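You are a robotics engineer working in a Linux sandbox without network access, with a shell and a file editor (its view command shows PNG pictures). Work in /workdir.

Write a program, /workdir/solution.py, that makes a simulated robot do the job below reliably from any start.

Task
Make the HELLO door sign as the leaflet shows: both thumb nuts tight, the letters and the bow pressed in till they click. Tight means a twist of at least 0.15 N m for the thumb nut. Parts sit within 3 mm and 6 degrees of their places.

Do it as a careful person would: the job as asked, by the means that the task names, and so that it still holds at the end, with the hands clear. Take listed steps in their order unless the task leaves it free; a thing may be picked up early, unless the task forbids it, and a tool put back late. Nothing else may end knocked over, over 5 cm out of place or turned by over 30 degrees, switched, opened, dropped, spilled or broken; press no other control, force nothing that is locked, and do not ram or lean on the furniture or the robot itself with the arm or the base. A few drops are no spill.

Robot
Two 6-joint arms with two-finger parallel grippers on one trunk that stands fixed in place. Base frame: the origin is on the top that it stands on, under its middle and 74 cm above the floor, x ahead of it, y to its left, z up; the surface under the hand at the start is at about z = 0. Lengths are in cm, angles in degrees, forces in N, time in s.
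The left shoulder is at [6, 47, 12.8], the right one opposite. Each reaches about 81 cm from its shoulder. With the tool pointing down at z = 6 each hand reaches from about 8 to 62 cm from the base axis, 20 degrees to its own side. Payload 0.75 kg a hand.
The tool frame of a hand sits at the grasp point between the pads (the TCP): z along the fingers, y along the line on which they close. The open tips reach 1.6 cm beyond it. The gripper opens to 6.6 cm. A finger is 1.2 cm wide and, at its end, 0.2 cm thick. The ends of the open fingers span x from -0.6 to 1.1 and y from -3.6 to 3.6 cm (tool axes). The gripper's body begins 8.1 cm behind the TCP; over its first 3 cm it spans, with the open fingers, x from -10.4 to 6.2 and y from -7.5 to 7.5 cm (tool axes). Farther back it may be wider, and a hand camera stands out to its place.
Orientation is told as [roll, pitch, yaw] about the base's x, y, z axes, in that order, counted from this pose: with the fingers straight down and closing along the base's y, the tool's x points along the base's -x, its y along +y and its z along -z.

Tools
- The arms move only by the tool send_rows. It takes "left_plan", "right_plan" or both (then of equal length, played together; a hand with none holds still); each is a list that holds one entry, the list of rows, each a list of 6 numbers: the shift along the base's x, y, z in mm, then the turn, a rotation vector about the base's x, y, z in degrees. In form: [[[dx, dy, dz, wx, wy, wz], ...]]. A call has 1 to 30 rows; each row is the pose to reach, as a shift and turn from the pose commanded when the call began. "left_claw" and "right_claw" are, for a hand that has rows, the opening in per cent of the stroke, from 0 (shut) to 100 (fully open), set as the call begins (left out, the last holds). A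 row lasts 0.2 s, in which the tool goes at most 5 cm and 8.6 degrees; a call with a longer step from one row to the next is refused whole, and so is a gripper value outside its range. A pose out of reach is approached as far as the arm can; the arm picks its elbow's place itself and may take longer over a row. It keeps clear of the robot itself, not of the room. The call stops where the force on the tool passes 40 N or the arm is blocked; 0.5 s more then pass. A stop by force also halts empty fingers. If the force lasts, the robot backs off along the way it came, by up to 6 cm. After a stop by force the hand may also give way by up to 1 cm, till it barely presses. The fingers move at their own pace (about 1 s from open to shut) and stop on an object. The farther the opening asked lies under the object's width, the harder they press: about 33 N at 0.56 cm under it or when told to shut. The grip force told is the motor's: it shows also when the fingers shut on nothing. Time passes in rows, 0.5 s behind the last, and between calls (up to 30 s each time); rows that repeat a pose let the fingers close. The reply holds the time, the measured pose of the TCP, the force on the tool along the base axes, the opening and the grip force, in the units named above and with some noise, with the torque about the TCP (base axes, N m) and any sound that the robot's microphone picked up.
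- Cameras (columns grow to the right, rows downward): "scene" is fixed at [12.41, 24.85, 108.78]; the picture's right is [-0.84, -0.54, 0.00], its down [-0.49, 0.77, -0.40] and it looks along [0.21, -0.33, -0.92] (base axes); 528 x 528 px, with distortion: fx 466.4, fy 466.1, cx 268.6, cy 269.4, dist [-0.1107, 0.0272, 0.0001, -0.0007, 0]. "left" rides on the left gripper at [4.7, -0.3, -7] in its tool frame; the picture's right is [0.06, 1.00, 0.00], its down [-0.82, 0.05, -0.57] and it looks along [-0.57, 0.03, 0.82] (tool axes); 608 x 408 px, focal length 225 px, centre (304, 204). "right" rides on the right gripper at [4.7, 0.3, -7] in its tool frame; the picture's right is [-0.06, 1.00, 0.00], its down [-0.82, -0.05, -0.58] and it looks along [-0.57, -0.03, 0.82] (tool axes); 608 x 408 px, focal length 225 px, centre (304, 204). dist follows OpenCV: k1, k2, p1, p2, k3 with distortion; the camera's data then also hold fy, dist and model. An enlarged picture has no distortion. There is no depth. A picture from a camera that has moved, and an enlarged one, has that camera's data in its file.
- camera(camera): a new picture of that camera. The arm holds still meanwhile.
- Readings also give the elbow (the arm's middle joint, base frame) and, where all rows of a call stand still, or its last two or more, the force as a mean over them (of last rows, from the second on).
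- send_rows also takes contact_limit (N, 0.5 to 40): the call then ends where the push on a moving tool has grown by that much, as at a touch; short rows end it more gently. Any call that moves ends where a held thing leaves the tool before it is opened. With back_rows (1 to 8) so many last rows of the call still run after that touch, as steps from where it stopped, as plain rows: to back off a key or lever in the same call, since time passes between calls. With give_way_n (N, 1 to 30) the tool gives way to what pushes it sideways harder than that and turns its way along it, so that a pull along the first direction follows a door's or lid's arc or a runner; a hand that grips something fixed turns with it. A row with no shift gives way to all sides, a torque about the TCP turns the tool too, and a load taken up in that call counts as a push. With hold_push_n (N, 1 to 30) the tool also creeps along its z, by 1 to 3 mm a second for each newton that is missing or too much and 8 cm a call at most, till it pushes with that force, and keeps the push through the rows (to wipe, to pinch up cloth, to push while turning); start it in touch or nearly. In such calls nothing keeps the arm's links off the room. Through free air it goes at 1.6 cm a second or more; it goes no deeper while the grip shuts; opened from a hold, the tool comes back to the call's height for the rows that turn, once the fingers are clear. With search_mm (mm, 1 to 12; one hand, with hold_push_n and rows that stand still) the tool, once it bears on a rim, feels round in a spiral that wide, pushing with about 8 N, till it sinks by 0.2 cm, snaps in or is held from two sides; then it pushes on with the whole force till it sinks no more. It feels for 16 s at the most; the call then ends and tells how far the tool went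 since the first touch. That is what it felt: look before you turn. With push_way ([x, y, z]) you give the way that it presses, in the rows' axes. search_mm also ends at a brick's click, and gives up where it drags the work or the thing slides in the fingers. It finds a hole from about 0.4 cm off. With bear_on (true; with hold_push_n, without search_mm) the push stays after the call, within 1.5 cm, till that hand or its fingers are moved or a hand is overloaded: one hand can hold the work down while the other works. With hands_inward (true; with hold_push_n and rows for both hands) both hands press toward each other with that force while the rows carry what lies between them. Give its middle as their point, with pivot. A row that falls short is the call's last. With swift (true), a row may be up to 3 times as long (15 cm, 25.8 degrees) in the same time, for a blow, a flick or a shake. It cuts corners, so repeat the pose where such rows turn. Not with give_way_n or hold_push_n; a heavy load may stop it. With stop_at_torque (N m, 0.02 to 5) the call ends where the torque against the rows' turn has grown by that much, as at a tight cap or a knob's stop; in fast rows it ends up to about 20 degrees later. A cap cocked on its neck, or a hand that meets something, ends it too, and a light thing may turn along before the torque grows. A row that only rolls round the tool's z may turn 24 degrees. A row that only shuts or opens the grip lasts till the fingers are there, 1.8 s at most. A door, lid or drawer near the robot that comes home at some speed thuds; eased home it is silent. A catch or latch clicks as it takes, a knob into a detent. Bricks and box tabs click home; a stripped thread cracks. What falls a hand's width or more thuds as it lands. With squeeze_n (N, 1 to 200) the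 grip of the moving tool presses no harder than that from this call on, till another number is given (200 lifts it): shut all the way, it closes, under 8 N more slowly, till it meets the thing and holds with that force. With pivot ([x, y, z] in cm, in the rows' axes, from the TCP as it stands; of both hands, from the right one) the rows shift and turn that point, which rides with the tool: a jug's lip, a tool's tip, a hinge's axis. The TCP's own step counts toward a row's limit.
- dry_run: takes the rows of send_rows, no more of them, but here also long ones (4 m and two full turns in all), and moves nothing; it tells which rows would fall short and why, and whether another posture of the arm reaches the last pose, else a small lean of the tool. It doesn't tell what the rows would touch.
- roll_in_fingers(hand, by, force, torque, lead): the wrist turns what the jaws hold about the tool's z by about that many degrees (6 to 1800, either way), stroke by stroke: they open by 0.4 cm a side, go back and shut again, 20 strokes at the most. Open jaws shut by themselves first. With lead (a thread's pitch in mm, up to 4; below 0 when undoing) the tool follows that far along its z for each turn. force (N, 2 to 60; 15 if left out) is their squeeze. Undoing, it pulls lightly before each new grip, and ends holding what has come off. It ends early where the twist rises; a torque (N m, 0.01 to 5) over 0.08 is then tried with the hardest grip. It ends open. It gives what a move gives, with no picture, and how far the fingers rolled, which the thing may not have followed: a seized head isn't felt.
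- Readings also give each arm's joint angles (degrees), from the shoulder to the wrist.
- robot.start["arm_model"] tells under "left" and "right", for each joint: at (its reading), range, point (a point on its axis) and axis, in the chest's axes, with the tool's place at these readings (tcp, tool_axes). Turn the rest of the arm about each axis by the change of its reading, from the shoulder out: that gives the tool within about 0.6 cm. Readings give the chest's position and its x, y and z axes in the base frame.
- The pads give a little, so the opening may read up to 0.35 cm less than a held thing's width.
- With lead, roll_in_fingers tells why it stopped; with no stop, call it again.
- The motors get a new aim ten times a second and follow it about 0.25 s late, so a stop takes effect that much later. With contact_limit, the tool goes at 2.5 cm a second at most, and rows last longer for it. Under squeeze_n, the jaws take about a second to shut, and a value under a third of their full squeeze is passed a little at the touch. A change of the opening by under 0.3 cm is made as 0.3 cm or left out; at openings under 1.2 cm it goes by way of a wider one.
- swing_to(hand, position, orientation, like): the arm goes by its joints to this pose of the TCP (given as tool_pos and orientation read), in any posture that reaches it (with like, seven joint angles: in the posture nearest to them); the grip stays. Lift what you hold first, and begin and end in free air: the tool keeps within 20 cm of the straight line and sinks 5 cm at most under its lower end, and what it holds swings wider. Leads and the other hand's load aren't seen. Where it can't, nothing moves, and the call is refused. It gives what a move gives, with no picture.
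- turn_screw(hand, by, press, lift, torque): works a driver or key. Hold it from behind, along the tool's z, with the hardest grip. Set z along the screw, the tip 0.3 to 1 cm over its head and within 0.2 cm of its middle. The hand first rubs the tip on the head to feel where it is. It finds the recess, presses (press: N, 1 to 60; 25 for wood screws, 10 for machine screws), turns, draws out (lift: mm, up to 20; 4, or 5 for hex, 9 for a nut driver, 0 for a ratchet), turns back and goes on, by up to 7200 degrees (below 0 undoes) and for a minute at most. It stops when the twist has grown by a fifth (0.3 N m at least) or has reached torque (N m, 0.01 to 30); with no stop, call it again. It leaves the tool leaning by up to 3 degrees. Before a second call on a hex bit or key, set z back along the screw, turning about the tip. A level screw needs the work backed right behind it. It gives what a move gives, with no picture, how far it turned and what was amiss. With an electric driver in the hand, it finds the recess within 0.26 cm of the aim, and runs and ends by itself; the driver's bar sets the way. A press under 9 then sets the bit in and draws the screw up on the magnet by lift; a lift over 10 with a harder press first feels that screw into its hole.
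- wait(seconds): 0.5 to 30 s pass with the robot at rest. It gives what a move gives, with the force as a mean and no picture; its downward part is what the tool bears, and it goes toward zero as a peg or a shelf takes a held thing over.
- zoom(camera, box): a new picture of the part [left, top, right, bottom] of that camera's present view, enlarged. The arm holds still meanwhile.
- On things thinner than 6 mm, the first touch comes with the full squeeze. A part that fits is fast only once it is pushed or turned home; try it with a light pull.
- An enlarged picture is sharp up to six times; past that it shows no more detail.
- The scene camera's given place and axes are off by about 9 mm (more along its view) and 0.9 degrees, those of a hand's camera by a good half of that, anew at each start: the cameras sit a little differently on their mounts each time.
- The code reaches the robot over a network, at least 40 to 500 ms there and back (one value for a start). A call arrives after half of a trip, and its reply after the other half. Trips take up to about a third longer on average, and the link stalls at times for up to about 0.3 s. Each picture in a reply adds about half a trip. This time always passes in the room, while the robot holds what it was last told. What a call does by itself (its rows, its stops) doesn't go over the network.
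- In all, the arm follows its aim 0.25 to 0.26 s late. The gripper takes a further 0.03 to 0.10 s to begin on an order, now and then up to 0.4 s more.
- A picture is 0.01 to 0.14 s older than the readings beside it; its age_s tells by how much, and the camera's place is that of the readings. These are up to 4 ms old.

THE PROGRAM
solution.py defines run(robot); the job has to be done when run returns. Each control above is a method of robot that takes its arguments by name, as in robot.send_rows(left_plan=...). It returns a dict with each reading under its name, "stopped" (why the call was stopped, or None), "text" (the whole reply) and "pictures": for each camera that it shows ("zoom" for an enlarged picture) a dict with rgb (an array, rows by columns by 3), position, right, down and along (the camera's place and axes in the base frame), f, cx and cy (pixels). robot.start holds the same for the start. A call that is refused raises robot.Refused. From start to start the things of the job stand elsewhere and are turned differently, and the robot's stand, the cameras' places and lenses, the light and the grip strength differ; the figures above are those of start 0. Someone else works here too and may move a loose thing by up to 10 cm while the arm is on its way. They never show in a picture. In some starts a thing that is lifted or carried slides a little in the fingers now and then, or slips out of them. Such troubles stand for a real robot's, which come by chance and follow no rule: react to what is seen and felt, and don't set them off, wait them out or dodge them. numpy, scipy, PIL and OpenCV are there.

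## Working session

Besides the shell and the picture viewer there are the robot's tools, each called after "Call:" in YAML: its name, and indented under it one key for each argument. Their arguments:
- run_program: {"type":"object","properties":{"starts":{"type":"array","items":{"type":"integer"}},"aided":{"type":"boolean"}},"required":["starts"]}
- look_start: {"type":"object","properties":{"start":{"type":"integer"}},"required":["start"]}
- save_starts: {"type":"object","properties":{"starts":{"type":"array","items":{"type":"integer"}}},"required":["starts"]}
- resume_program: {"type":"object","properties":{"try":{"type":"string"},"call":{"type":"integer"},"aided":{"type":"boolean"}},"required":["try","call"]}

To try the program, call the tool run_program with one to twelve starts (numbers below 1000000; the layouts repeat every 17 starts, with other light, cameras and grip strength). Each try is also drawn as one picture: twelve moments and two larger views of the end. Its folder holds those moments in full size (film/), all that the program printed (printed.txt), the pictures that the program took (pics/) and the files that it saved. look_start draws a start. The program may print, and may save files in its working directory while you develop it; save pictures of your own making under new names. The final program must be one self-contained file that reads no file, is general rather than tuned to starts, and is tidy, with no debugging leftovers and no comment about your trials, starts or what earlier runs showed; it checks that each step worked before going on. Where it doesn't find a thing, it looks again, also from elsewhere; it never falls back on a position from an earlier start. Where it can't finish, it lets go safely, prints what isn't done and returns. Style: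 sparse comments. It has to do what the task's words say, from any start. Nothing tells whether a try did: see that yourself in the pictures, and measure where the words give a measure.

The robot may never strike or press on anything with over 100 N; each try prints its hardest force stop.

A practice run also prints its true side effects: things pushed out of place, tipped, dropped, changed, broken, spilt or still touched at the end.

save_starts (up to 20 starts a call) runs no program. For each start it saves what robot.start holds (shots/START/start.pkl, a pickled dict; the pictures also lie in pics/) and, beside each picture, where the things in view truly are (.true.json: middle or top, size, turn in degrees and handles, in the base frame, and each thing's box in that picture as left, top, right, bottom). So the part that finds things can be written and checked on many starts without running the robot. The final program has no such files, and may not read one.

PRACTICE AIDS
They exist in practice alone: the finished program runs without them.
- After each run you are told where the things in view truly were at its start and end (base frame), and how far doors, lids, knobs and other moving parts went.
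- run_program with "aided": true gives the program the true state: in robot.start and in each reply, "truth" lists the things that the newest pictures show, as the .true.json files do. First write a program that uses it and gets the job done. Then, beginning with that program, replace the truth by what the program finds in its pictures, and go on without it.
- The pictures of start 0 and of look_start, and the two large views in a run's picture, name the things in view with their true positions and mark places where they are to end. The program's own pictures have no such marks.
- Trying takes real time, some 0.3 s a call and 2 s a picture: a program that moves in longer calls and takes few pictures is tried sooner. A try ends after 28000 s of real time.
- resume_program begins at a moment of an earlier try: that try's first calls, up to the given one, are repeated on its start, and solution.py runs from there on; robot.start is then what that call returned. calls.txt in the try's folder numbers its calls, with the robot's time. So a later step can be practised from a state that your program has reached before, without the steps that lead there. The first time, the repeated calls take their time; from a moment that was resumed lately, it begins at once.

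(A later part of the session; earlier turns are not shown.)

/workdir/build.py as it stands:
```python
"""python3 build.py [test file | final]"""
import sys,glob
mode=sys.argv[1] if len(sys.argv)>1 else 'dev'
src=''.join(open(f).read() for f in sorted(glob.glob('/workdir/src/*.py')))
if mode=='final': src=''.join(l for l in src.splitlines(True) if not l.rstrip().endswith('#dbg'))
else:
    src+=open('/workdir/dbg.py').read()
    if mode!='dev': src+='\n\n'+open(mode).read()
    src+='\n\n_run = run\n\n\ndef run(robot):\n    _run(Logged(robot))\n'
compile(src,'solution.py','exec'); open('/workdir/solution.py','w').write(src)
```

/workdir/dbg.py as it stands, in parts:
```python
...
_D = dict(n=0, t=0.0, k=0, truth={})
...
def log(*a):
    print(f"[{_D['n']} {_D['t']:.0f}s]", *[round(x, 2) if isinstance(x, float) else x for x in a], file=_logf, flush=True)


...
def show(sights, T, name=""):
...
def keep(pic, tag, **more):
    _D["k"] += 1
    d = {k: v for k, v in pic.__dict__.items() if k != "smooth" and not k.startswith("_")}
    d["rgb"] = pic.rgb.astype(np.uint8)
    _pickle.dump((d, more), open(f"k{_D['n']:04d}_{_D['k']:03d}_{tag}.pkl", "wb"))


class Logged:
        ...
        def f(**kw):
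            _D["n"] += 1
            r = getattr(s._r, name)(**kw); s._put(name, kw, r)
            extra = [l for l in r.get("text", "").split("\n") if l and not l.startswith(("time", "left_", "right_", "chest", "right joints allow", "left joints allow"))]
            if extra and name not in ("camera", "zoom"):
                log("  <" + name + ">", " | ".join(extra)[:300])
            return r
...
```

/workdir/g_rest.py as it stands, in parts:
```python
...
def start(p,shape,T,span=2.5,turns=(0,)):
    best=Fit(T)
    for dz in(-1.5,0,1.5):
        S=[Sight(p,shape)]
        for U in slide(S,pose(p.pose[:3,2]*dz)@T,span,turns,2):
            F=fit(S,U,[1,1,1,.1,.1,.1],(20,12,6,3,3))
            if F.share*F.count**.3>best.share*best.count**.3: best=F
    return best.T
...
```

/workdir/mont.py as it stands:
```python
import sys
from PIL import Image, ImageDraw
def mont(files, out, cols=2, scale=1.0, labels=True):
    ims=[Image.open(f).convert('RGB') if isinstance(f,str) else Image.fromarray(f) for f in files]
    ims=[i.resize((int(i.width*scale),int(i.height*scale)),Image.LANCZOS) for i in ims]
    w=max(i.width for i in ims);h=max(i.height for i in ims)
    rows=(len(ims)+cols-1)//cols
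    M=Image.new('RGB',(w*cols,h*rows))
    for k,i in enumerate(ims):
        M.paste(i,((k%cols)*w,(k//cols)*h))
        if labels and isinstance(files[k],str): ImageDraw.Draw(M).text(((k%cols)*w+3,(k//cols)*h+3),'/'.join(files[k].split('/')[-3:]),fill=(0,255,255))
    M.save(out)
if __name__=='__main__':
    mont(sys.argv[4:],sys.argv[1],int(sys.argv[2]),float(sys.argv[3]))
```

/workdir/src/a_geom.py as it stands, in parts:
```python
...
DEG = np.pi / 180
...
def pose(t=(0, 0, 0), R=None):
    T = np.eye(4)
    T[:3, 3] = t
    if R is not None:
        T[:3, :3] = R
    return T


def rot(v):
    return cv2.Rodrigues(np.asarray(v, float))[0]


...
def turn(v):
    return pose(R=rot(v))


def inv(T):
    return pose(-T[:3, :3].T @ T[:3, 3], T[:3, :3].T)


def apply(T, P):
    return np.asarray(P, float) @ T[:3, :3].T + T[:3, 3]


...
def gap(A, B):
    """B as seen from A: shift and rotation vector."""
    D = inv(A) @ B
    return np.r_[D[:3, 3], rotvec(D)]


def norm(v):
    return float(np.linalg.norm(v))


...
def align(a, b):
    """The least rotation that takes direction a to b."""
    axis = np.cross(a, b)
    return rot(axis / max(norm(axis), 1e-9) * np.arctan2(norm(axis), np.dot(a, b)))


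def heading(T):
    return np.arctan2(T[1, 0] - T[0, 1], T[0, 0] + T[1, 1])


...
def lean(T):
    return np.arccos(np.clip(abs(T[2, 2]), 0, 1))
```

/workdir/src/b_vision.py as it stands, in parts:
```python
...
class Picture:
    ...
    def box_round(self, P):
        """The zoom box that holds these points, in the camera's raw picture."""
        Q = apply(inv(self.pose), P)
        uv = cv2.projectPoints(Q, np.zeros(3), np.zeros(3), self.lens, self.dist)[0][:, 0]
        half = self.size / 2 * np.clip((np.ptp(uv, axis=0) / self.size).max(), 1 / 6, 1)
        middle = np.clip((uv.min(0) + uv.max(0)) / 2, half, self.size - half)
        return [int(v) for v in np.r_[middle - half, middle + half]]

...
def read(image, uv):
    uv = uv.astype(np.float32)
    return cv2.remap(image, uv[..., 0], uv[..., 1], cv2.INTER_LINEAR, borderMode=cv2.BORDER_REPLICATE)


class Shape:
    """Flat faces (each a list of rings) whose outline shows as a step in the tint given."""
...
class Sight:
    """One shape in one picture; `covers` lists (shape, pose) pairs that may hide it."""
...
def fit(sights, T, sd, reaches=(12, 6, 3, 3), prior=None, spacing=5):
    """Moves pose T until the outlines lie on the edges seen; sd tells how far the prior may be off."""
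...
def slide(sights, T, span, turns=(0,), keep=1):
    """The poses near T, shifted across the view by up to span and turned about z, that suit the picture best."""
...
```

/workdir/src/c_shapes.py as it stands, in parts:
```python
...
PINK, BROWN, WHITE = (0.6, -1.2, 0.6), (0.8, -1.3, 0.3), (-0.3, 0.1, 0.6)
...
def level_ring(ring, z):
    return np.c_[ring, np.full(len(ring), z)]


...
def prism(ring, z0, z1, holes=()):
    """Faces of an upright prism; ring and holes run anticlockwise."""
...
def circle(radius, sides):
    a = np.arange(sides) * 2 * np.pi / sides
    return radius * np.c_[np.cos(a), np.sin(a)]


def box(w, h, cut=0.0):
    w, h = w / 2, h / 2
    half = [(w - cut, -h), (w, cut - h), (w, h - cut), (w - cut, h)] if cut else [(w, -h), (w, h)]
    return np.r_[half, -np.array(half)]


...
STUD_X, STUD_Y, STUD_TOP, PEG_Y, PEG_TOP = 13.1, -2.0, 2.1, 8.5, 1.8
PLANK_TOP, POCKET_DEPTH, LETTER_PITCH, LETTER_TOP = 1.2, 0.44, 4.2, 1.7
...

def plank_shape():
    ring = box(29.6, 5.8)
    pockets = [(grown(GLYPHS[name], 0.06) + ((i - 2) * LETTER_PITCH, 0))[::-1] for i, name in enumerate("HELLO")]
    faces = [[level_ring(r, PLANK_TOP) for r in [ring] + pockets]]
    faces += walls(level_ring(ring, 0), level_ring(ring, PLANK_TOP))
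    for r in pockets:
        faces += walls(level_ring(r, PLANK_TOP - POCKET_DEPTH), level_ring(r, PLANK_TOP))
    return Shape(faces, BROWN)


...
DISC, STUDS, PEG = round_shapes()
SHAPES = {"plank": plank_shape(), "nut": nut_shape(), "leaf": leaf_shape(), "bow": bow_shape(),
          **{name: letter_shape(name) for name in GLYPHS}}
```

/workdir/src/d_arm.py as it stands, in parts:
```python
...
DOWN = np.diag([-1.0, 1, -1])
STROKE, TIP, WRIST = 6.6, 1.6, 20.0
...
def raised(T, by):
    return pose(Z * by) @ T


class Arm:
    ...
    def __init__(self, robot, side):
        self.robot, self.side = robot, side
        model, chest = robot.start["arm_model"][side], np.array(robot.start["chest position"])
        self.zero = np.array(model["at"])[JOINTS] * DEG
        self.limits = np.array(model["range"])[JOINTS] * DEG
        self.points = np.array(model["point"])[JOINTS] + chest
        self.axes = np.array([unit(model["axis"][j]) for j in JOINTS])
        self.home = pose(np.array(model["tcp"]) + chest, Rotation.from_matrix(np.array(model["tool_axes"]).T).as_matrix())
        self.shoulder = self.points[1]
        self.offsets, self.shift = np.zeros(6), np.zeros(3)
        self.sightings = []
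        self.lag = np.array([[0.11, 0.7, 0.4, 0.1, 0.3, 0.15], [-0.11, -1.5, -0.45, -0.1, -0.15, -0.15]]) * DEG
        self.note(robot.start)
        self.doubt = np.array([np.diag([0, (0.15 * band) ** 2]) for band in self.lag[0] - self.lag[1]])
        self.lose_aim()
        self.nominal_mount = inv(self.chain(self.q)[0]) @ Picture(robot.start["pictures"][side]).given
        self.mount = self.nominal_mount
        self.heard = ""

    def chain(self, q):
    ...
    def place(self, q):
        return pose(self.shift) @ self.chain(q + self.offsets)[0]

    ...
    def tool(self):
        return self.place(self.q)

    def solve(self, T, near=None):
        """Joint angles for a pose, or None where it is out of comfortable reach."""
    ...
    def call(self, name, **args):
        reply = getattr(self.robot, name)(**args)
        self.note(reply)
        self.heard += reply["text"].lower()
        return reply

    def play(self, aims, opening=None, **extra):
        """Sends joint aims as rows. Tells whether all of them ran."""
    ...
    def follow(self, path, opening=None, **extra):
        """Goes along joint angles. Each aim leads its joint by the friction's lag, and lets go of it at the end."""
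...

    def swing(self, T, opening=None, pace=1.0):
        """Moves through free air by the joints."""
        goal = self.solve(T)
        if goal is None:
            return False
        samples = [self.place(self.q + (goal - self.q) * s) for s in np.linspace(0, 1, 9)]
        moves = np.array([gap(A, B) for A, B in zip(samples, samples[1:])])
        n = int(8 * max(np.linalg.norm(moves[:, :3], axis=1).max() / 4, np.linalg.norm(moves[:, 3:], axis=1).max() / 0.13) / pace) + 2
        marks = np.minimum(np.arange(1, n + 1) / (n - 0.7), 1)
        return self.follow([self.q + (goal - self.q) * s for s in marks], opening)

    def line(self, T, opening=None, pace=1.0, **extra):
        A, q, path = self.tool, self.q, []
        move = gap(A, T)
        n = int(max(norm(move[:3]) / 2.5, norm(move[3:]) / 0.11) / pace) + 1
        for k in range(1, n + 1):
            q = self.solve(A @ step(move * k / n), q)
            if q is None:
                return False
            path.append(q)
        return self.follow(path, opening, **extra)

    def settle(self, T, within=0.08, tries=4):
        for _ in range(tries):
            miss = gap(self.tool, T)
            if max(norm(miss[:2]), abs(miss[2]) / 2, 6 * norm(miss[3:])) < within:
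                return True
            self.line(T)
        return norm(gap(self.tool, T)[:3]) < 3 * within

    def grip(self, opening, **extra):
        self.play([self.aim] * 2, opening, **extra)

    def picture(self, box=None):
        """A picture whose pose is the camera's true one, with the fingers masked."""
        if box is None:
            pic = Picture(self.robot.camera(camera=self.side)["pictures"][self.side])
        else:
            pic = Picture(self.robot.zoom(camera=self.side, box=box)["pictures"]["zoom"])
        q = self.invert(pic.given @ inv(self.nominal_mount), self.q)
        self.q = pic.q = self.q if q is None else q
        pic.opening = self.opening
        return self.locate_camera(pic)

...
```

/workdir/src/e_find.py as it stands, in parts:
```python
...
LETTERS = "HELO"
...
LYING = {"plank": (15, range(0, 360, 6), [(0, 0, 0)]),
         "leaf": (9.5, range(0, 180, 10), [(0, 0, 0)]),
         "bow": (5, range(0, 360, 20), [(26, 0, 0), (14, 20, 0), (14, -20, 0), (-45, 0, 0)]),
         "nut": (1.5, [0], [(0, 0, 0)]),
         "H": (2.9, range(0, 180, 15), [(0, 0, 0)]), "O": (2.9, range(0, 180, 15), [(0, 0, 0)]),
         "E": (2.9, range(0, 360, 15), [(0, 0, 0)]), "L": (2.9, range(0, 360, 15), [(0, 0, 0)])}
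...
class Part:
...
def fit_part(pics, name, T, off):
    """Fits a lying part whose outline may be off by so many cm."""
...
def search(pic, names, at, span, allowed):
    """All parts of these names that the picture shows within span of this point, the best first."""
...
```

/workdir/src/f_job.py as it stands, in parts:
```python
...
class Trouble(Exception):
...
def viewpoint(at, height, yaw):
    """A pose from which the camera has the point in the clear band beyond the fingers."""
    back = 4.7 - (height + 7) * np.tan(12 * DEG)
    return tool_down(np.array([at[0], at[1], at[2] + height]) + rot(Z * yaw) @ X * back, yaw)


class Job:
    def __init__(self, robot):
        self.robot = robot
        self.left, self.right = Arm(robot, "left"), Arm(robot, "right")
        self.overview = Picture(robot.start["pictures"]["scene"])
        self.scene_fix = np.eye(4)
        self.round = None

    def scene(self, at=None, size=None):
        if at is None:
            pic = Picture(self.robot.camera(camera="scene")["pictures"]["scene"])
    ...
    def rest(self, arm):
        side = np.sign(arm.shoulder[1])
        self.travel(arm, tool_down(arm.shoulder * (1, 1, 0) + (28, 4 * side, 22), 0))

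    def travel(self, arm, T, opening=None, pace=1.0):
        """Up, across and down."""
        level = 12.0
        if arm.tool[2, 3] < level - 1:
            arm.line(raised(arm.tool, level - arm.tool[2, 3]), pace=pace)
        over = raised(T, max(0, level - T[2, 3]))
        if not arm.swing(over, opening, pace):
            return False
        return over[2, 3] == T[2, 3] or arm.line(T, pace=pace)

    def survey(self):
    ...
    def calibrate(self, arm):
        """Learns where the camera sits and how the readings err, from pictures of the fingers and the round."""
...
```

```bash
cd /workdir && python3 - <<'E'
s=open('src/d_arm.py').read()
a=s.index("    def swing("); b=s.index("    def line(")
s=s[:a]+'''    def swing(self, T, opening=None, pace=1.0):
        """Moves straight through free air, turning the way that the joints allow."""
        goal, A = self.solve(T), self.tool
        if goal is None:
            return False
        samples = [self.place(self.q + (goal - self.q) * s) for s in np.linspace(0, 1, 9)]
        moves = np.array([gap(A, B) for A, B in zip(samples, samples[1:])])
        n = int(8 * max(np.linalg.norm(moves[:, :3], axis=1).max() / 4, np.linalg.norm(moves[:, 3:], axis=1).max() / 0.13) / pace) + 2
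        path = []
        for s in np.minimum(np.arange(1, n + 1) / (n - 0.7), 1):
            q = self.q + (goal - self.q) * s
            straight = self.solve(pose(A[:3, 3] * (1 - s) + T[:3, 3] * s, self.place(q)[:3, :3]), q)
            path.append(q if straight is None else straight)
        return self.follow(path, opening)

'''+s[b:]
s=s.replace('''        self.nominal_mount = inv(self.chain(self.q)[0]) @ Picture(robot.start["pictures"][side]).given
''','''        self.camera = Picture(robot.start["pictures"][side])
        self.nominal_mount = inv(self.chain(self.q)[0]) @ self.camera.given
''')
s=s.replace('''    def picture(self, box=None):
        """A picture whose pose is the camera's true one, with the fingers masked."""
        if box is None:
            pic = Picture(self.robot.camera(camera=self.side)["pictures"][self.side])
        else:
            pic = Picture(self.robot.zoom(camera=self.side, box=box)["pictures"]["zoom"])
''','''    def picture(self, points=None):
        """A picture, enlarged round these points, whose pose is the camera's true one; the fingers are masked."""
        if points is None:
            pic = Picture(self.robot.camera(camera=self.side)["pictures"][self.side])
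        else:
            self.camera.pose = self.tool @ self.mount
            pic = Picture(self.robot.zoom(camera=self.side, box=self.camera.box_round(points))["pictures"]["zoom"])
''')
open('src/d_arm.py','w').write(s)

open('src/e_grasp.py','w').write('''

# ---------------------------------------------------------------- choosing a grasp

PAD = np.array([0.36, 0, TIP - 0.5])
# width between the fingers, places along the part, height of the fingertips over its origin
HOLDS = {"plank": (5.8, [0], 0.3), "leaf": (2.55, [0], 0.65), "bow": (1.9, [0], 2.8), "nut": (2.6, [0], 0.45),
         "H": (4.4, [-1.27, 1.27], 0.7), "E": (4.4, [0, -1.2, 1.2], 0.7), "L": (4.4, [-1.27], 0.7), "O": (4.4, [0], 0.7)}
BODY = np.array([(x, y, z) for x in (-10.4, -2, 6.2) for y in (-7.5, 0, 7.5) for z in (-8.1, -14)])


def open_for(name):
    return min(HOLDS[name][0] + 1.1, STROKE)


def twins(name):
    """The turns that leave the part looking the same."""
    count = {"nut": 12, "H": 2, "O": 2, "leaf": 2}.get(name, 1)
    return [turn(Z * 2 * np.pi * k / count) for k in range(count)]


def grasps(name):
    """Poses of the tool in the part's frame, each with what it costs."""
    _, places, height = HOLDS[name]
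    pad = PAD * (name != "nut", 1, 1)
    for x in places:
        for spin in twins("nut" if name == "nut" else "O"):
            for tilt in (0, -12, 12, -24, 24, -36, 36):
                G = pose((x, 0, height + 0.5)) @ spin @ pose(R=DOWN) @ turn(Y * tilt * DEG) @ pose(-pad)
                yield G, (tilt / 9) ** 2 + 0.2 * abs(x)


def finger_points(opening):
    return np.array([(x, side * (opening / 2 + out), z) for side in (-1, 1)
                     for x, out, z in ((-0.15, 0, TIP), (0.9, 0, TIP), (-0.15, 0.2, TIP), (0.9, 0.2, TIP),
                                       (-0.6, 0.8, 0.3), (1.1, 0.8, 0.3), (-1, 1.3, -0.7), (1.3, 1.3, -0.7))])


def distance_to(part, points):
    """How far the points lie outside the box round the part."""
    low, high = part.shape.a.min(0), part.shape.a.max(0)
    P = apply(inv(part.T), points)
    return np.maximum(low - P, P - high).max(1).min()
''')

s=open('src/f_job.py').read()
s=s.replace('''        self.round = None

''','''        self.round = None
        self.loose, self.placed = [], []

''')
s=s.replace('''    def travel(self, arm, T, opening=None, pace=1.0):
        """Up, across and down."""
        level = 12.0
''','''    def travel(self, arm, T, opening=None, pace=1.0, level=11.0):
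        """Up, across and down."""
''')
s+='''
    def on_table(self, point):
        """Whether a loose part may lie there: the leaflet, with its printed parts, stands behind the round."""
        along, up, _ = apply(inv(self.round), point)
        return -30 < up < (20.5 if abs(along) < 22 else 32) and abs(along) < 62

    def notice(self, pic, names, at, span):
        for part in search(pic, names, at, span, self.on_table):
            if part.score > 0.6 and all(norm(part.middle - p.middle) > 2 or p.name == "plank" for p in self.placed):
                same = [p for p in self.loose if p.name in names and norm(p.middle - part.middle) < LYING[p.name][0]]
                if all(part.score > p.score for p in same):
                    self.loose = [p for p in self.loose if p not in same] + [part]

    def known(self, names):
        return sorted((p for p in self.loose if p.name in names), key=lambda p: -p.score)

    def look_round(self, names):
        """Looks for parts with the scene camera, then with the hands' cameras, until one is found."""
        kinds = [["nut"], list(LETTERS)] if names[0] in "nut" + LETTERS else [["plank"], ["leaf"], ["bow"]]
        sides = (1, -1) if len(kinds) == 2 else (-1, 1)
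        for side in sides:
            arm = self.right if side > 0 else self.left
            at = apply(self.round, (31 * side, 0, 0))
            pic = self.scene(at, 25)
            for kind in kinds:
                self.notice(pic, kind, at, 26)
            for along, up in ((38, 0), (25, 0), (45, -12), (45, 12), (25, 14), (25, -14), (3, 0), (3, -16)):
                if self.known(names):
                    log("known", [(p.name, round(p.score, 2), p.middle) for p in self.loose])  #dbg
                    return
                at = apply(self.round, (along * side, up, 0))
                if self.travel(arm, viewpoint(at, 25, side * np.pi / 2), STROKE):
                    pic = arm.picture()
                    for kind in kinds:
                        self.notice(pic, kind, at, 24)
            self.rest(arm)
        if not self.known(names):
            raise Trouble(f"no {' or '.join(names)} is to be seen")

    def pose_cost(self, arm, T):
        """How awkward a pose is for the arm; infinite where it can't be taken."""
        q = arm.solve(T)
        body = apply(T, BODY)
        if q is None or arm.solve(T @ pose(-Z * 3), q) is None or body[:, 2].min() < 3.5:
            return np.inf
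        along, up, height = apply(inv(self.round), body).T
        into_leaflet = np.minimum(up - 17.5 - 0.5 * height, 27 - np.abs(along)).max()
        stretch = norm(apply(T, -Z * WRIST) - arm.shoulder)
        return (max(into_leaflet, 0) ** 2 / 2 + max(stretch - 55, 0) ** 2 / 4 + max(abs(q[5]) / DEG - 150, 0) / 10
                + (lean(T) / (25 * DEG)) ** 2)

    def plan(self, arm, part, goals):
        """The best grasp from which the arm can take the part to one of the goals, and its cost."""
        others = [p for p in self.loose + self.placed if p is not part and norm(p.middle - part.middle) < 20]
        best = None, np.inf
        for G, cost in grasps(part.name):
            if cost >= best[1]:
                continue
            fingers = apply(part.T @ G, finger_points(open_for(part.name)))
            cost += sum(12 * max(0.4 - distance_to(p, fingers), 0) for p in others)
            cost += self.pose_cost(arm, part.T @ G)
            if cost < best[1]:
                cost += self.best_goal(arm, goals, G)[1]
            if cost < best[1]:
                best = G, cost
        return best

    def best_goal(self, arm, goals, G):
        """Of the goals, the one best reached; the camera is best on the side of the O, where nothing hides the next pocket."""
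        costs = [self.pose_cost(arm, T @ G) + 0.7 * (1 - (T @ G)[:3, 0] @ self.round[:3, 0]) * (arm is self.right) for T in goals]
        return goals[int(np.argmin(costs))], min(costs)

    def inspect(self, arm, part, G):
        """Looks at a part from over it. Returns what lies there now."""
        yaw = heading(part.T @ G @ pose(R=DOWN))
        half = LYING[part.name][0]
        for turned in (0, 30, -30, 60, -60, 90, -90, 180):
            T = viewpoint(part.middle, 9 + 0.6 * half, yaw + turned * DEG) @ turn(Y * 10 * DEG)
            T[:3, 3] = T[:3, 3] - rot(Z * (yaw + turned * DEG)) @ X * 1.5
            if self.pose_cost(arm, T) < 6:
                break
        else:
            T = part.T @ G @ pose(-Z * 8)
        self.travel(arm, T, STROKE)
        pic = arm.picture()
        self.loose.remove(part)
        names = list(LETTERS) if part.name in LETTERS else [part.name]
        self.notice(pic, names, part.middle, 13)
        keep(pic, "inspect", part=(part.name, part.T))  #dbg
        near = [p for p in self.known(names) if norm(p.middle - part.middle) < half + 1]
        log("inspect", part.name, part.middle, [(p.name, round(p.score, 2), p.middle, round(lean(p.T) / DEG)) for p in near])  #dbg
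        return (near[0], pic) if near else (None, pic)

    def pick(self, arm, part, goals):
        """Takes the part up. Returns its pose in the hand, or None."""
        name = part.name
        part, first = self.inspect(arm, part, self.plan(arm, part, goals)[0])
        if part is None or part.name != name:
            return None
        G, cost = self.plan(arm, part, goals)
        if G is None:
            return None
        arm.swing(part.T @ G @ pose(-Z * 3.2), open_for(name))
        pic = arm.picture()
        found = fit_part([first, pic], name, part.T, 0.5)
        log("pre-grasp", name, round(cost, 1), round(found.share, 2), gap(part.T, found.T) / ([1] * 3 + [DEG] * 3), round(lean(found.T) / DEG, 1))  #dbg
        show([Sight(pic, part.shape)], found.T, "pre")  #dbg
        keep(pic, "pre", part=(name, found.T))  #dbg
        self.loose.remove(part)
        if found.share < 0.45:
            return None
        T = found.T
        if lean(T) < 4 * DEG:
            middle = apply(T, part.shape.middle)
            T = pose(middle, align(T[:3, 2], Z) @ T[:3, :3]) @ pose(-part.shape.middle)
        arm.settle(T @ G @ pose(-Z * 2), 0.15, 2)
        arm.line(T @ G, pace=0.5)
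        arm.settle(T @ G, 0.13, 2)
        log("at grasp", gap(T @ G, arm.tool) / ([1] * 3 + [DEG] * 3))  #dbg
        held = inv(arm.tool) @ T
        arm.grip(0, rows=7)
        log("gripped", arm.opening, gap(T @ G, arm.tool) / ([1] * 3 + [DEG] * 3))  #dbg
        if abs(arm.opening - HOLDS[name][0] + 0.1) > 0.4:
            arm.grip(open_for(name), rows=4)
            arm.line(arm.tool @ pose(-Z * 4))
            return None
        arm.line(raised(arm.tool, 3.5), pace=0.6)
        return held

    def in_hand(self, arm, name, held, pic):
        shape = SHAPES[name]
        centre = pose(apply(inv(held), PAD))
        sights = [Sight(pic, shape, offset=inv(centre))]
        sd = [0.3, 0.1, 0.3, 0.03, 0.1, 0.03]
        prior = pic.tool @ held @ centre
        reach = int(pic.f / 25)
        found = max((fit(sights, T, sd, (reach, reach // 2 + 1, 4, 3), prior) for T in [prior] + slide(sights, prior, 1.0)),
                    key=lambda f: f.share)
        show(sights, found.T, "held")  #dbg
        now = inv(pic.tool) @ found.T @ inv(centre)
        log("in hand", name, round(found.share, 2), found.count, gap(held, now) / ([1] * 3 + [DEG] * 3), found.sd / ([1] * 3 + [DEG] * 3))  #dbg
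        return now, found.share

    def stage(self, arm, part):
        """Lays a part on the free half of the round, where the right hand reaches it well."""
        goals = self.stages(part.name)
        held = self.pick(arm, part, goals)
        if held is None:
            return
        held, _ = self.in_hand(arm, part.name, held, arm.picture())
        goal = self.best_goal(arm, goals, inv(held))[0]
        T = goal @ inv(held)
        self.travel(arm, raised(T, 3), pace=0.7, level=T[2, 3] + 4)
        arm.line(raised(T, 0.6), pace=0.5)
        arm.line(raised(T, -0.1), pace=0.3)
        log("staged", gap(T, arm.tool) / ([1] * 3 + [DEG] * 3))  #dbg
        arm.grip(open_for(part.name), rows=4)
        arm.line(arm.tool @ pose(-Z * 4))
        self.loose.append(Part(part.name, goal, 0.6))
        if arm is self.left:
            self.rest(arm)

    def stages(self, name):
        spot = self.round @ pose((-2.5, -6.6 if name == "plank" else -8.4, 0))
        return [spot @ S for S in twins(name)]

    def fetch(self, names, seat):
        """Gets one of the named parts into the right hand. Returns its name and its pose in the hand."""
        for _ in range(8):
            if not self.known(names):
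                self.look_round(names)
            part = self.known(names)[0]
            goals = [seat(part.name) @ S for S in twins(part.name)]
            if self.plan(self.right, part, goals)[1] < 9:
                held = self.pick(self.right, part, goals)
                if held is not None:
                    return part.name, held
                continue
            cost, arm = min(((self.plan(a, part, self.stages(part.name))[1], a) for a in (self.left, self.right)), key=lambda c: c[0])
            if cost == np.inf:
                raise Trouble(f"the {part.name} is out of reach")
            if arm is self.left:
                self.rest(self.right)
            self.stage(arm, part)
        raise Trouble(f"the {' or '.join(names)} could not be picked up")
'''
open('src/f_job.py','w').write(s)
s=open('src/d_arm.py').read()
s=s.replace('''    def grip(self, opening, **extra):
        self.play([self.aim] * 2, opening, **extra)''','''    def grip(self, opening, rows=2, **extra):
        self.play([self.aim] * rows, opening, **extra)''')
open('src/d_arm.py','w').write(s)

s=open('dbg.py').read()
s+='''

def _freeze(x):
    if isinstance(x, (Job, Arm, Part, Picture)):
        return {"__c": type(x).__name__, **{k: _freeze(v) for k, v in x.__dict__.items() if k not in ("robot", "rgb", "smooth", "hidden", "heard")}}
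    if isinstance(x, list):
        return [_freeze(v) for v in x]
    if isinstance(x, dict):
        return {k: _freeze(v) for k, v in x.items()}
    return x


def _thaw(x, robot):
    if isinstance(x, dict) and "__c" in x:
        o = object.__new__(globals()[x["__c"]])
        o.__dict__.update({k: _thaw(v, robot) for k, v in x.items() if k != "__c"})
        if x["__c"] in ("Job", "Arm"):
            o.robot, o.heard = robot, ""
        return o
    if isinstance(x, list):
        return [_thaw(v, robot) for v in x]
    if isinstance(x, dict):
        return {k: _thaw(v, robot) for k, v in x.items()}
    return x


def checkpoint(job, tag, **more):
    log("checkpoint", tag)
    _pickle.dump((_D["n"], _freeze(job), more), open(f"cp_{tag}.pkl", "wb"))


def restore(robot):
    import base64
    n, job, more = _pickle.loads(base64.b64decode(_CP))
    _D["n"] = n
    return _thaw(job, robot), more


def truth(robot, camera="scene"):
    r = robot.camera(camera=camera)
    log("truth", [(t["name"][:10], t["centre"], t["yaw"], t["tilt"]) for t in r.get("truth", []) if "board" not in t["name"]])
'''
open('dbg.py','w').write(s)
s=open('build.py').read()
s=s.replace("    src+='\\n\\n_run","    if len(sys.argv)>2:\n        import base64; src+='\\n_CP=%r\\n'%base64.b64encode(open(sys.argv[2],'rb').read())\n    src+='\\n\\n_run")
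open('build.py','w').write(s)
E
cat > x2.py <<'E'
def run(robot):
    j=Job(robot); j.survey()
    j.calibrate(j.right); j.rest(j.right)
    j.calibrate(j.left); j.rest(j.left)
    checkpoint(j,'cal')
    name,held=j.fetch(['plank'],lambda n: j.round@pose((0,STUD_Y,0)))
    checkpoint(j,'plank',held=held)
    held,_=j.in_hand(j.right,name,held,j.right.picture())
E
python3 build.py x2.py; cat build.py | tail -5
```

```text
    if mode!='dev': src+='\n\n'+open(mode).read()
    if len(sys.argv)>2:
        import base64; src+='\n_CP=%r\n'%base64.b64encode(open(sys.argv[2],'rb').read())
    src+='\n\n_run = run\n\n\ndef run(robot):\n    _run(Logged(robot))\n'
compile(src,'solution.py','exec'); open('/workdir/solution.py','w').write(src)
```

Call:
run_program:
  starts: [0]

```text
start 0: the program ran to its end; ended at 102 s after 51 calls; force stops 0; side effects: ds plank is still touched; picture: runs/009_start0/film.png
truly, at the start (base frame, cm): sign plank middle [50.5, 20.5, 1.5], turned -90.0 degrees; leaf spray middle [37.3, 24.5, 1.7], turned -52.0 degrees; thumb nut middle [40.2, -47.6, 2.0], turned 76.0 degrees; thumb nut middle [20.9, -35.0, 2.0], turned 80.0 degrees; h-shaped letter middle [55.4, -34.4, 1.8], turned 94.0 degrees; e-shaped letter middle [46.3, -49.0, 1.8], turned -136.0 degrees; l-shaped letter middle [59.0, -41.6, 0.9], turned -36.0 degrees; l-shaped letter middle [28.0, -45.6, 1.8], turned 47.0 degrees; o-shaped letter middle [50.2, -42.2, 1.8], turned 53.0 degrees; yellow bow middle [18.3, 12.4, 1.7], turned -173.0 degrees; door round middle [38.4, -9.0, 2.5], turned -90.0 degrees; sign board middle [38.0, -9.0, 1.4], turned -90.0 degrees
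truly, at the end (base frame, cm): sign plank middle [30.8, -6.5, 5.6], turned -90.0 degrees; leaf spray middle [37.3, 24.5, 1.7], turned -52.0 degrees; thumb nut middle [40.2, -47.6, 2.0], turned 76.0 degrees; thumb nut middle [20.9, -35.0, 2.0], turned 80.0 degrees; h-shaped letter middle [55.4, -34.4, 1.8], turned 94.0 degrees; e-shaped letter middle [46.3, -49.0, 1.8], turned -136.0 degrees; l-shaped letter middle [59.0, -41.6, 0.9], turned -36.0 degrees; l-shaped letter middle [28.0, -45.6, 1.8], turned 47.0 degrees; o-shaped letter middle [50.2, -42.2, 1.8], turned 53.0 degrees; yellow bow middle [18.3, 12.4, 1.7], turned -173.0 degrees; door round middle [38.4, -9.0, 2.5], turned -90.0 degrees; sign board middle [38.0, -9.0, 1.4], turned -90.0 degrees; door sign leaflet middle [67.9, -8.0, 13.3], turned -92.0 degrees
```

```bash
cd /workdir && cat runs/009_start0/log.txt | cut -c1-260; python3 mont.py v/a.png 3 0.8 runs/009_start0/o*pre.jpg runs/009_start0/o*held.jpg
```

```text
[2 0s] round 0.99 [38.23 -9.2   1.29] -89.34
[6 6s] right mount 1.0 [-0.04 -0.12  1.35  0.   -0.01 -0.  ]
[6 6s] right round 0.99 353 [-0.64 -0.83  0.11  0.53  1.21  2.38] [0.09 0.13 0.08]
[8 10s] right round 0.98 360 [-0.05  0.05 -0.03 -0.21  0.07 -0.03] [0.08 0.1  0.08]
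[10 16s] right round 0.98 327 [ 0.05 -0.04 -0.03  0.16 -0.27  0.  ] [0.11 0.13 0.07]
[10 16s] right offsets [-0.28 -0.   -0.01 -0.37  1.17  2.16] [ 0.76  0.19 -0.  ]
[15 27s] left mount 1.0 [ 0.06  0.44 -0.07 -0.    0.   -0.  ]
[15 27s] left round 0.95 264 [-0.79 -1.19 -0.24 -3.17 -0.23 -1.05] [0.2  0.17 0.12]
[17 31s] left round 0.99 224 [-0.01  0.05 -0.06 -0.16 -0.08 -0.03] [0.23 0.27 0.12]
[19 37s] left round 0.98 256 [ 0.05 -0.07  0.02  0.15 -0.12  0.01] [0.16 0.18 0.09]
[19 37s] left offsets [ 0.34  0.05  0.03 -2.97 -1.28  1.85] [-0.47 -0.93 -0.05]
[20 42s] checkpoint cal
[21 42s] known [('plank', 0.84, array([50.72, 20.59,  1.27])), ('leaf', 0.85, array([37.1 , 24.44,  2.91])), ('bow', 0.83, array([18.28, 12.06,  2.63]))]
[24 50s] inspect plank [50.72 20.59  1.27] [('plank', 0.69, array([50.67, 20.39,  1.48]), 0)]
[26 53s] pre-grasp plank 2.5 0.96 [-0.06 -0.01 -0.01 -0.3  -0.14  0.11] 0.1
[30 59s] at grasp [-0.01  0.08  0.07 -0.31 -0.12  0.06]
[31 62s] gripped 5.76 [-0.01  0.05  0.07 -0.11 -0.11  0.07]
[33 64s] in hand plank 0.96 445 [ 0.05 -0.09  0.02 -0.2  -0.06  0.03] [0.01 0.   0.01 0.38 0.11 0.05]
[38 75s] staged [-0.01  0.02  0.05  0.04  0.1  -0.14]
[44 90s] inspect plank [31.4  -6.52  2.7 ] [('plank', 0.79, array([31.36, -6.29,  2.56]), 1)]
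[46 93s] pre-grasp plank 0.0 0.94 [ 0.01  0.11  0.03  0.19 -0.02 -0.04] 0.7
[48 97s] at grasp [ 0.04  0.04  0.1   0.13 -0.05 -0.07]
[49 99s] gripped 5.74 [ 0.02  0.04  0.1   0.13 -0.05 -0.07]
[50 101s] checkpoint plank
[51 101s] in hand plank 0.87 359 [ 0.08 -0.03  0.    0.09  0.25  0.05] [0.   0.   0.01 0.28 0.08 0.07]
```

View /workdir/v/a.png

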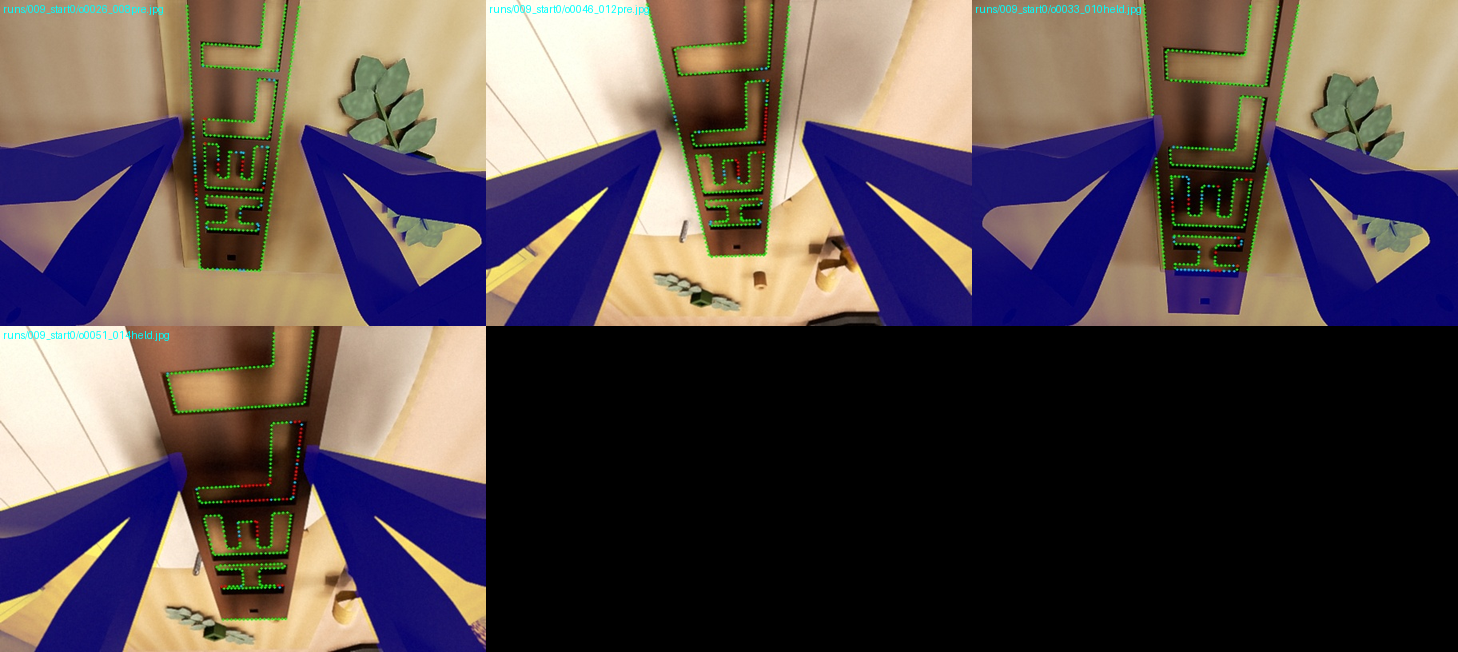

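```bash
cd /workdir && python3 - <<'E'
s=open('src/c_shapes.py').read()
s=s.replace('''    ring = box(29.6, 5.8)
''','''    side = np.c_[np.linspace(-14.8, 14.8, 9), np.full(9, -2.9)]
    ring = np.r_[side, -side]
''')
open('src/c_shapes.py','w').write(s)
s=open('src/f_job.py').read()
s+='''
    def covers(self):
        return [(p.shape, p.T) for p in self.placed]

    def see_round(self, pic, covers, off=0.15):
        sights = [Sight(pic, shape, covers + self.covers()) for shape in (DISC, STUDS, PEG)]
        found = fit(sights, self.round, [off, off, 0.1, 0.004, 0.004, off / 20], (8, 4, 3))
        show(sights, found.T, "round")  #dbg
        log("round", round(found.share, 2), found.count, gap(self.round, found.T) / ([1] * 3 + [DEG] * 3), found.sd / ([1] * 3 + [DEG] * 3))  #dbg
        return found
'''
open('src/f_job.py','w').write(s)
s=open('dbg.py').read()
s+='''

def G6(A, B):
    return gap(A, B) / ([1] * 3 + [DEG] * 3)
'''
open('dbg.py','w').write(s)
E
cat > x3.py <<'E'
def run(robot):
    j,m=restore(robot); a=j.right; held=m['held']
    held,_=j.in_hand(a,'plank',held,a.picture())
    seat=pose((0,STUD_Y,0))
    a.line(raised(j.round@seat@inv(held),3.2),pace=.6)
    for h in (2.6,2.4):
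        pic=a.picture()
        held,_=j.in_hand(a,'plank',held,pic)
        R=j.see_round(pic,[(SHAPES['plank'],pic.tool@held)]).T
        a.settle(raised(R@seat@inv(held),h),.08)
        log('hover',G6(R@seat,a.tool@held))
    for h in (1.5,0.5,-0.2):
        a.line(raised(R@seat@inv(held),h),pace=.2)
        log('down',h,G6(R@seat,a.tool@held),a.force)
    pic=a.picture()
    held,_=j.in_hand(a,'plank',held,pic)
    a.grip(STROKE,rows=4)
    a.line(raised(a.tool,5))
    j.placed.append(Part('plank',R@seat))
    checkpoint(j,'planked')
    keep(a.picture(),'after')
E
python3 build.py x3.py runs/009_start0/cp_plank.pkl; tail -3 runs/009_start0/calls.txt | cut -c1-150
```

```text
49 99.1 s send_rows
50 101.2 s send_rows
51 101.4 s camera
```

Call:
resume_program:
  try: "runs/009_start0"
  call: 50

```text
start 0: the program ran to its end; ended at 122 s after 16 calls; force stops 0; side effects: none; picture: runs/010_start0/film.png
truly, at the start (base frame, cm): sign plank middle [50.5, 20.5, 1.5], turned -90.0 degrees; leaf spray middle [37.3, 24.5, 1.7], turned -52.0 degrees; thumb nut middle [40.2, -47.6, 2.0], turned 76.0 degrees; thumb nut middle [20.9, -35.0, 2.0], turned 80.0 degrees; h-shaped letter middle [55.4, -34.4, 1.8], turned 94.0 degrees; e-shaped letter middle [46.3, -49.0, 1.8], turned -136.0 degrees; l-shaped letter middle [59.0, -41.6, 0.9], turned -36.0 degrees; l-shaped letter middle [28.0, -45.6, 1.8], turned 47.0 degrees; o-shaped letter middle [50.2, -42.2, 1.8], turned 53.0 degrees; yellow bow middle [18.3, 12.4, 1.7], turned -173.0 degrees; door round middle [38.4, -9.0, 2.5], turned -90.0 degrees; sign board middle [38.0, -9.0, 1.4], turned -90.0 degrees
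truly, at the end (base frame, cm): sign plank middle [35.5, -8.9, 2.7], turned -90.0 degrees; leaf spray middle [37.3, 24.5, 1.7], turned -52.0 degrees; thumb nut middle [40.2, -47.6, 2.0], turned 76.0 degrees; thumb nut middle [20.9, -35.0, 2.0], turned 80.0 degrees; h-shaped letter middle [55.4, -34.4, 1.8], turned 94.0 degrees; e-shaped letter middle [46.3, -49.0, 1.8], turned -136.0 degrees; l-shaped letter middle [59.0, -41.6, 0.9], turned -36.0 degrees; o-shaped letter middle [50.2, -42.2, 1.8], turned 53.0 degrees; yellow bow middle [18.3, 12.4, 1.7], turned -173.0 degrees; door round middle [38.4, -9.0, 2.5], turned -90.0 degrees; sign board middle [38.0, -9.0, 1.4], turned -90.0 degrees; door sign leaflet middle [67.9, -8.0, 13.3], turned -92.0 degrees
```

```bash
cd /workdir && cat runs/010_start0/log.txt | cut -c1-200; tail -2 runs/010_start0/calls.txt; python3 mont.py v/a.png 3 0.8 runs/010_start0/o*round.jpg $(ls runs/010_start0/o*held.jpg | tail -2) $(ls runs/010_start0/pics/*.png | tail -1)
```

```text
[51 101s] in hand plank 0.9 486 [ 0.07 -0.03 -0.01  0.13  0.26  0.06] [0.   0.   0.01 0.26 0.06 0.05]
[53 104s] in hand plank 0.89 487 [-0.   -0.   -0.    0.06  0.04 -0.02] [0.   0.   0.01 0.26 0.06 0.05]
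[53 104s] round 0.92 197 [-0.01  0.11 -0.04 -0.    0.04 -0.06] [0.03 0.02 0.01 0.09 0.1  0.18]
[54 106s] hover [-0.08  0.01  2.63  0.07  0.3   0.15]
[55 106s] in hand plank 0.88 486 [ 0.    0.   -0.    0.04  0.03  0.05] [0.   0.   0.01 0.26 0.06 0.05]
[55 106s] round 0.9 194 [ 0.    0.14 -0.04  0.    0.04 -0.02] [0.03 0.02 0.01 0.09 0.1  0.17]
[59 112s] hover [-0.03  0.02  2.21 -0.09  0.12 -0.03]
[60 114s] down 1.5 [ 0.1  -0.03  1.46 -0.08  0.02 -0.03] [-4.4 -4.7 -0.9]
[61 116s] down 0.5 [ 0.12 -0.14  0.28 -0.18 -0.18  0.08] [-5.  -5.9 -3.5]
[62 118s] down -0.2 [-0.03 -0.05 -0.06 -0.09  0.13 -0.01] [-3.5 -3.4 -0.2]
[63 118s] in hand plank 0.89 487 [-0.    0.    0.01 -0.06  0.04 -0.05] [0.   0.   0.01 0.26 0.06 0.05]
[65 122s] checkpoint planked
65 121.5 s send_rows
66 121.8 s camera
```

View /workdir/v/a.png

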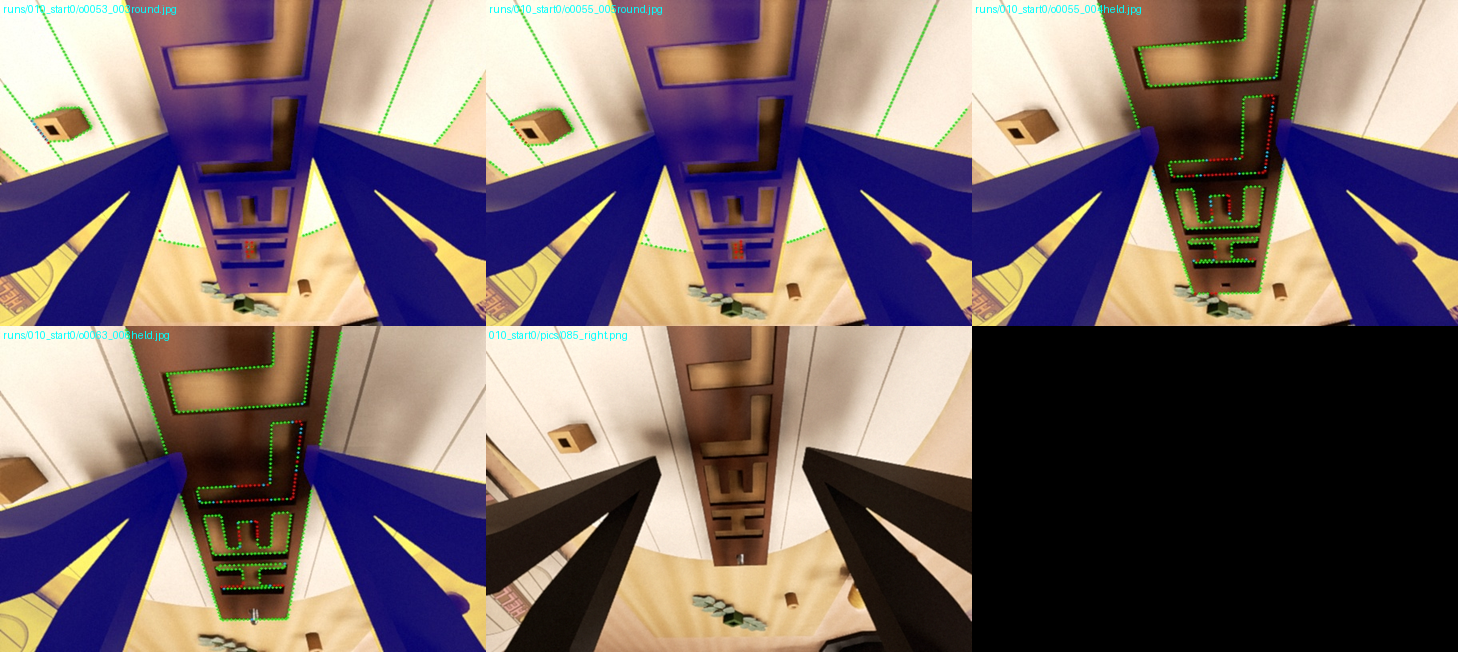

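```bash
cd /workdir && python3 - <<'E'
s=open('src/c_shapes.py').read()
s=s.replace('''def plank_shape():
    side = np.c_[np.linspace(-14.8, 14.8, 9), np.full(9, -2.9)]
    ring = np.r_[side, -side]
''','''PLANK_SIDE = np.c_[np.linspace(-14.8, 14.8, 9), np.full(9, -2.9)]
SLAB = Shape(prism(np.r_[PLANK_SIDE, -PLANK_SIDE], 0, PLANK_TOP), BROWN)


def plank_shape():
    ring = np.r_[PLANK_SIDE, -PLANK_SIDE]
''')
open('src/c_shapes.py','w').write(s)
E
cat > x4.py <<'E'
def run(robot):
    j,m=restore(robot); a=j.right
    j.rest(a)
    seat=lambda n: j.round@pose((STUD_X,STUD_Y,PLANK_TOP))
    name,held=j.fetch(['nut'],seat)
    pts=lambda T,r: apply(T,level_ring(circle(r,8),1))
    held,_=j.in_hand(a,name,held,a.picture(pts(a.tool@held,2.2)))
    goal=j.best_goal(a,[seat(name)@S for S in twins(name)],inv(held))[0]
    j.travel(a,raised(goal@inv(held),5),level=9)
    checkpoint(j,'nut',held=held,goal=goal)
    log('held',held[:3,3])
    pic=a.picture(); keep(pic,'hover')
    j.see_round(pic,[(SHAPES[name],pic.tool@held)])
    pic=a.picture(np.r_[pts(a.tool@held,2),pts(goal,2)]); keep(pic,'hoverz')
    a.settle(raised(goal@inv(held),1.2),.08)
    for h in (.7,.4,0.1):
        a.line(raised(goal@inv(held),h),pace=.2)
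        log('down',h,G6(goal,a.tool@held),a.force)
    pic=a.picture(np.r_[pts(a.tool@held,2),pts(goal,2)]); keep(pic,'down')
    checkpoint(j,'nutdown',held=held,goal=goal)
    for k in range(3):
        r=a.call('roll_in_fingers',hand='right',by=1800,lead=.8,torque=.2,force=20)
        log('rolled',G6(goal,a.tool@held),a.force,a.torque,a.opening)
        pic=a.picture(np.r_[pts(a.tool@held,2),pts(goal,2)]); keep(pic,'rolled')
E
python3 build.py x4.py runs/010_start0/cp_planked.pkl
```

```text
(no output)
```

Call:
resume_program:
  try: "runs/010_start0"
  call: 65

```text
start 0: the program ran to its end; ended at 220 s after 31 calls; force stops 0; side effects: ds plank is still touched; ds nut is still touched; picture: runs/011_start0/film.png
truly, at the start (base frame, cm): sign plank middle [50.5, 20.5, 1.5], turned -90.0 degrees; leaf spray middle [37.3, 24.5, 1.7], turned -52.0 degrees; thumb nut middle [40.2, -47.6, 2.0], turned 76.0 degrees; thumb nut middle [20.9, -35.0, 2.0], turned 80.0 degrees; h-shaped letter middle [55.4, -34.4, 1.8], turned 94.0 degrees; e-shaped letter middle [46.3, -49.0, 1.8], turned -136.0 degrees; l-shaped letter middle [59.0, -41.6, 0.9], turned -36.0 degrees; l-shaped letter middle [28.0, -45.6, 1.8], turned 47.0 degrees; o-shaped letter middle [50.2, -42.2, 1.8], turned 53.0 degrees; yellow bow middle [18.3, 12.4, 1.7], turned -173.0 degrees; door round middle [38.4, -9.0, 2.5], turned -90.0 degrees; sign board middle [38.0, -9.0, 1.4], turned -90.0 degrees
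truly, at the end (base frame, cm): sign plank middle [35.7, -8.7, 2.7], turned -89.0 degrees; leaf spray middle [37.3, 24.5, 1.7], turned -52.0 degrees; thumb nut middle [35.8, -21.9, 4.9], turned -48.0 degrees; thumb nut middle [20.9, -35.0, 2.0], turned 80.0 degrees; h-shaped letter middle [55.4, -34.4, 1.8], turned 94.0 degrees; e-shaped letter middle [46.3, -49.0, 1.8], turned -136.0 degrees; l-shaped letter middle [59.0, -41.6, 0.9], turned -36.0 degrees; l-shaped letter middle [28.0, -45.6, 1.8], turned 47.0 degrees; o-shaped letter middle [50.2, -42.2, 1.8], turned 53.0 degrees; yellow bow middle [18.3, 12.4, 1.7], turned -173.0 degrees; door round middle [38.6, -8.7, 2.5], turned -89.0 degrees; sign board middle [38.0, -9.0, 1.4], turned -90.0 degrees; door sign leaflet middle [67.9, -8.0, 13.3], turned -92.0 degrees
```

```bash
cd /workdir && d=runs/011_start0; cat $d/log.txt | cut -c1-400; python3 mont.py v/a.png 3 0.8 $d/o*.jpg $(ls $d/pics/*.png | tail -5)
```

```text
[68 128s] known [('leaf', 0.85, array([37.1 , 24.44,  2.91])), ('bow', 0.83, array([18.28, 12.06,  2.63])), ('nut', 0.93, array([ 41.29, -47.65,   1.65])), ('nut', 0.89, array([ 21.81, -35.24,   1.6 ])), ('O', 0.92, array([ 51.25, -42.17,   1.35])), ('L', 0.91, array([ 29.05, -45.7 ,   1.55])), ('E', 0.9, array([ 47.37, -48.88,   1.56])), ('L', 0.9, array([ 59.62, -40.84,   1.5 ])), ('H', 0.88, ar
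[70 132s] inspect nut [ 41.29 -47.65   1.65] [('nut', 0.87, array([ 40.55, -47.61,   2.16]), 1)]
[72 134s] pre-grasp nut 0.0 0.94 [-0.03 -0.02  0.09  0.26  0.09  0.  ] 0.4
[75 139s] at grasp [ 0.1   0.03  0.09 -0.06  0.28  0.3 ]
[76 142s] gripped 2.43 [ 0.06  0.04  0.07 -0.06  0.18  0.4 ]
[78 144s] in hand nut 0.58 120 [ 0.02  0.02 -0.24 -1.05  2.73  0.82] [0.01 0.01 0.01 0.92 1.26 0.97]
[80 150s] checkpoint nut
[80 150s] held [-0.13 -0.01  2.2 ]
[81 150s] round 0.92 166 [ 0.07 -0.13  0.05  0.05  0.2   0.11] [0.01 0.02 0.03 0.17 0.12 0.11]
[87 158s] down 0.7 [-0.02 -0.04  0.81  0.01 -0.1   0.14] [-0.8 -2.3  2.3]
[88 160s] down 0.4 [ 0.03 -0.07  0.65 -0.09 -0.1   0.13] [-1.4 -0.9  7. ]
[89 161s] down 0.1 [ 0.07 -0.07  0.55 -0.29 -0.3  -0.08] [-4.6 -2.9 10.1]
[90 161s] checkpoint nutdown
[91 215s]   <roll_in_fingers> fingers rolled: 210.0 | strokes: 2 | stopped: the grip shut on nothing
[91 215s] rolled [  0.07  -0.8   -0.68   3.69   2.16 -74.87] [ 1.02 -1.77  0.96] [-0.13 -0.23 -0.18] 3.01
[93 217s]   <roll_in_fingers> fingers rolled: 0.0 | strokes: 0 | stopped: the jaws are shut, and hold nothing
[93 217s] rolled [  0.07  -0.77  -0.68   3.84   2.16 -75.66] [ 0.92 -1.73  0.57] [-0.13 -0.24 -0.16] 3.0
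[95 220s]   <roll_in_fingers> fingers rolled: 0.0 | strokes: 0 | stopped: the jaws are shut, and hold nothing
[95 220s] rolled [  0.1   -0.74  -0.68   3.56   2.49 -76.58] [-0.98 -3.46  1.41] [-0.03 -0.17 -0.24] 2.97
```

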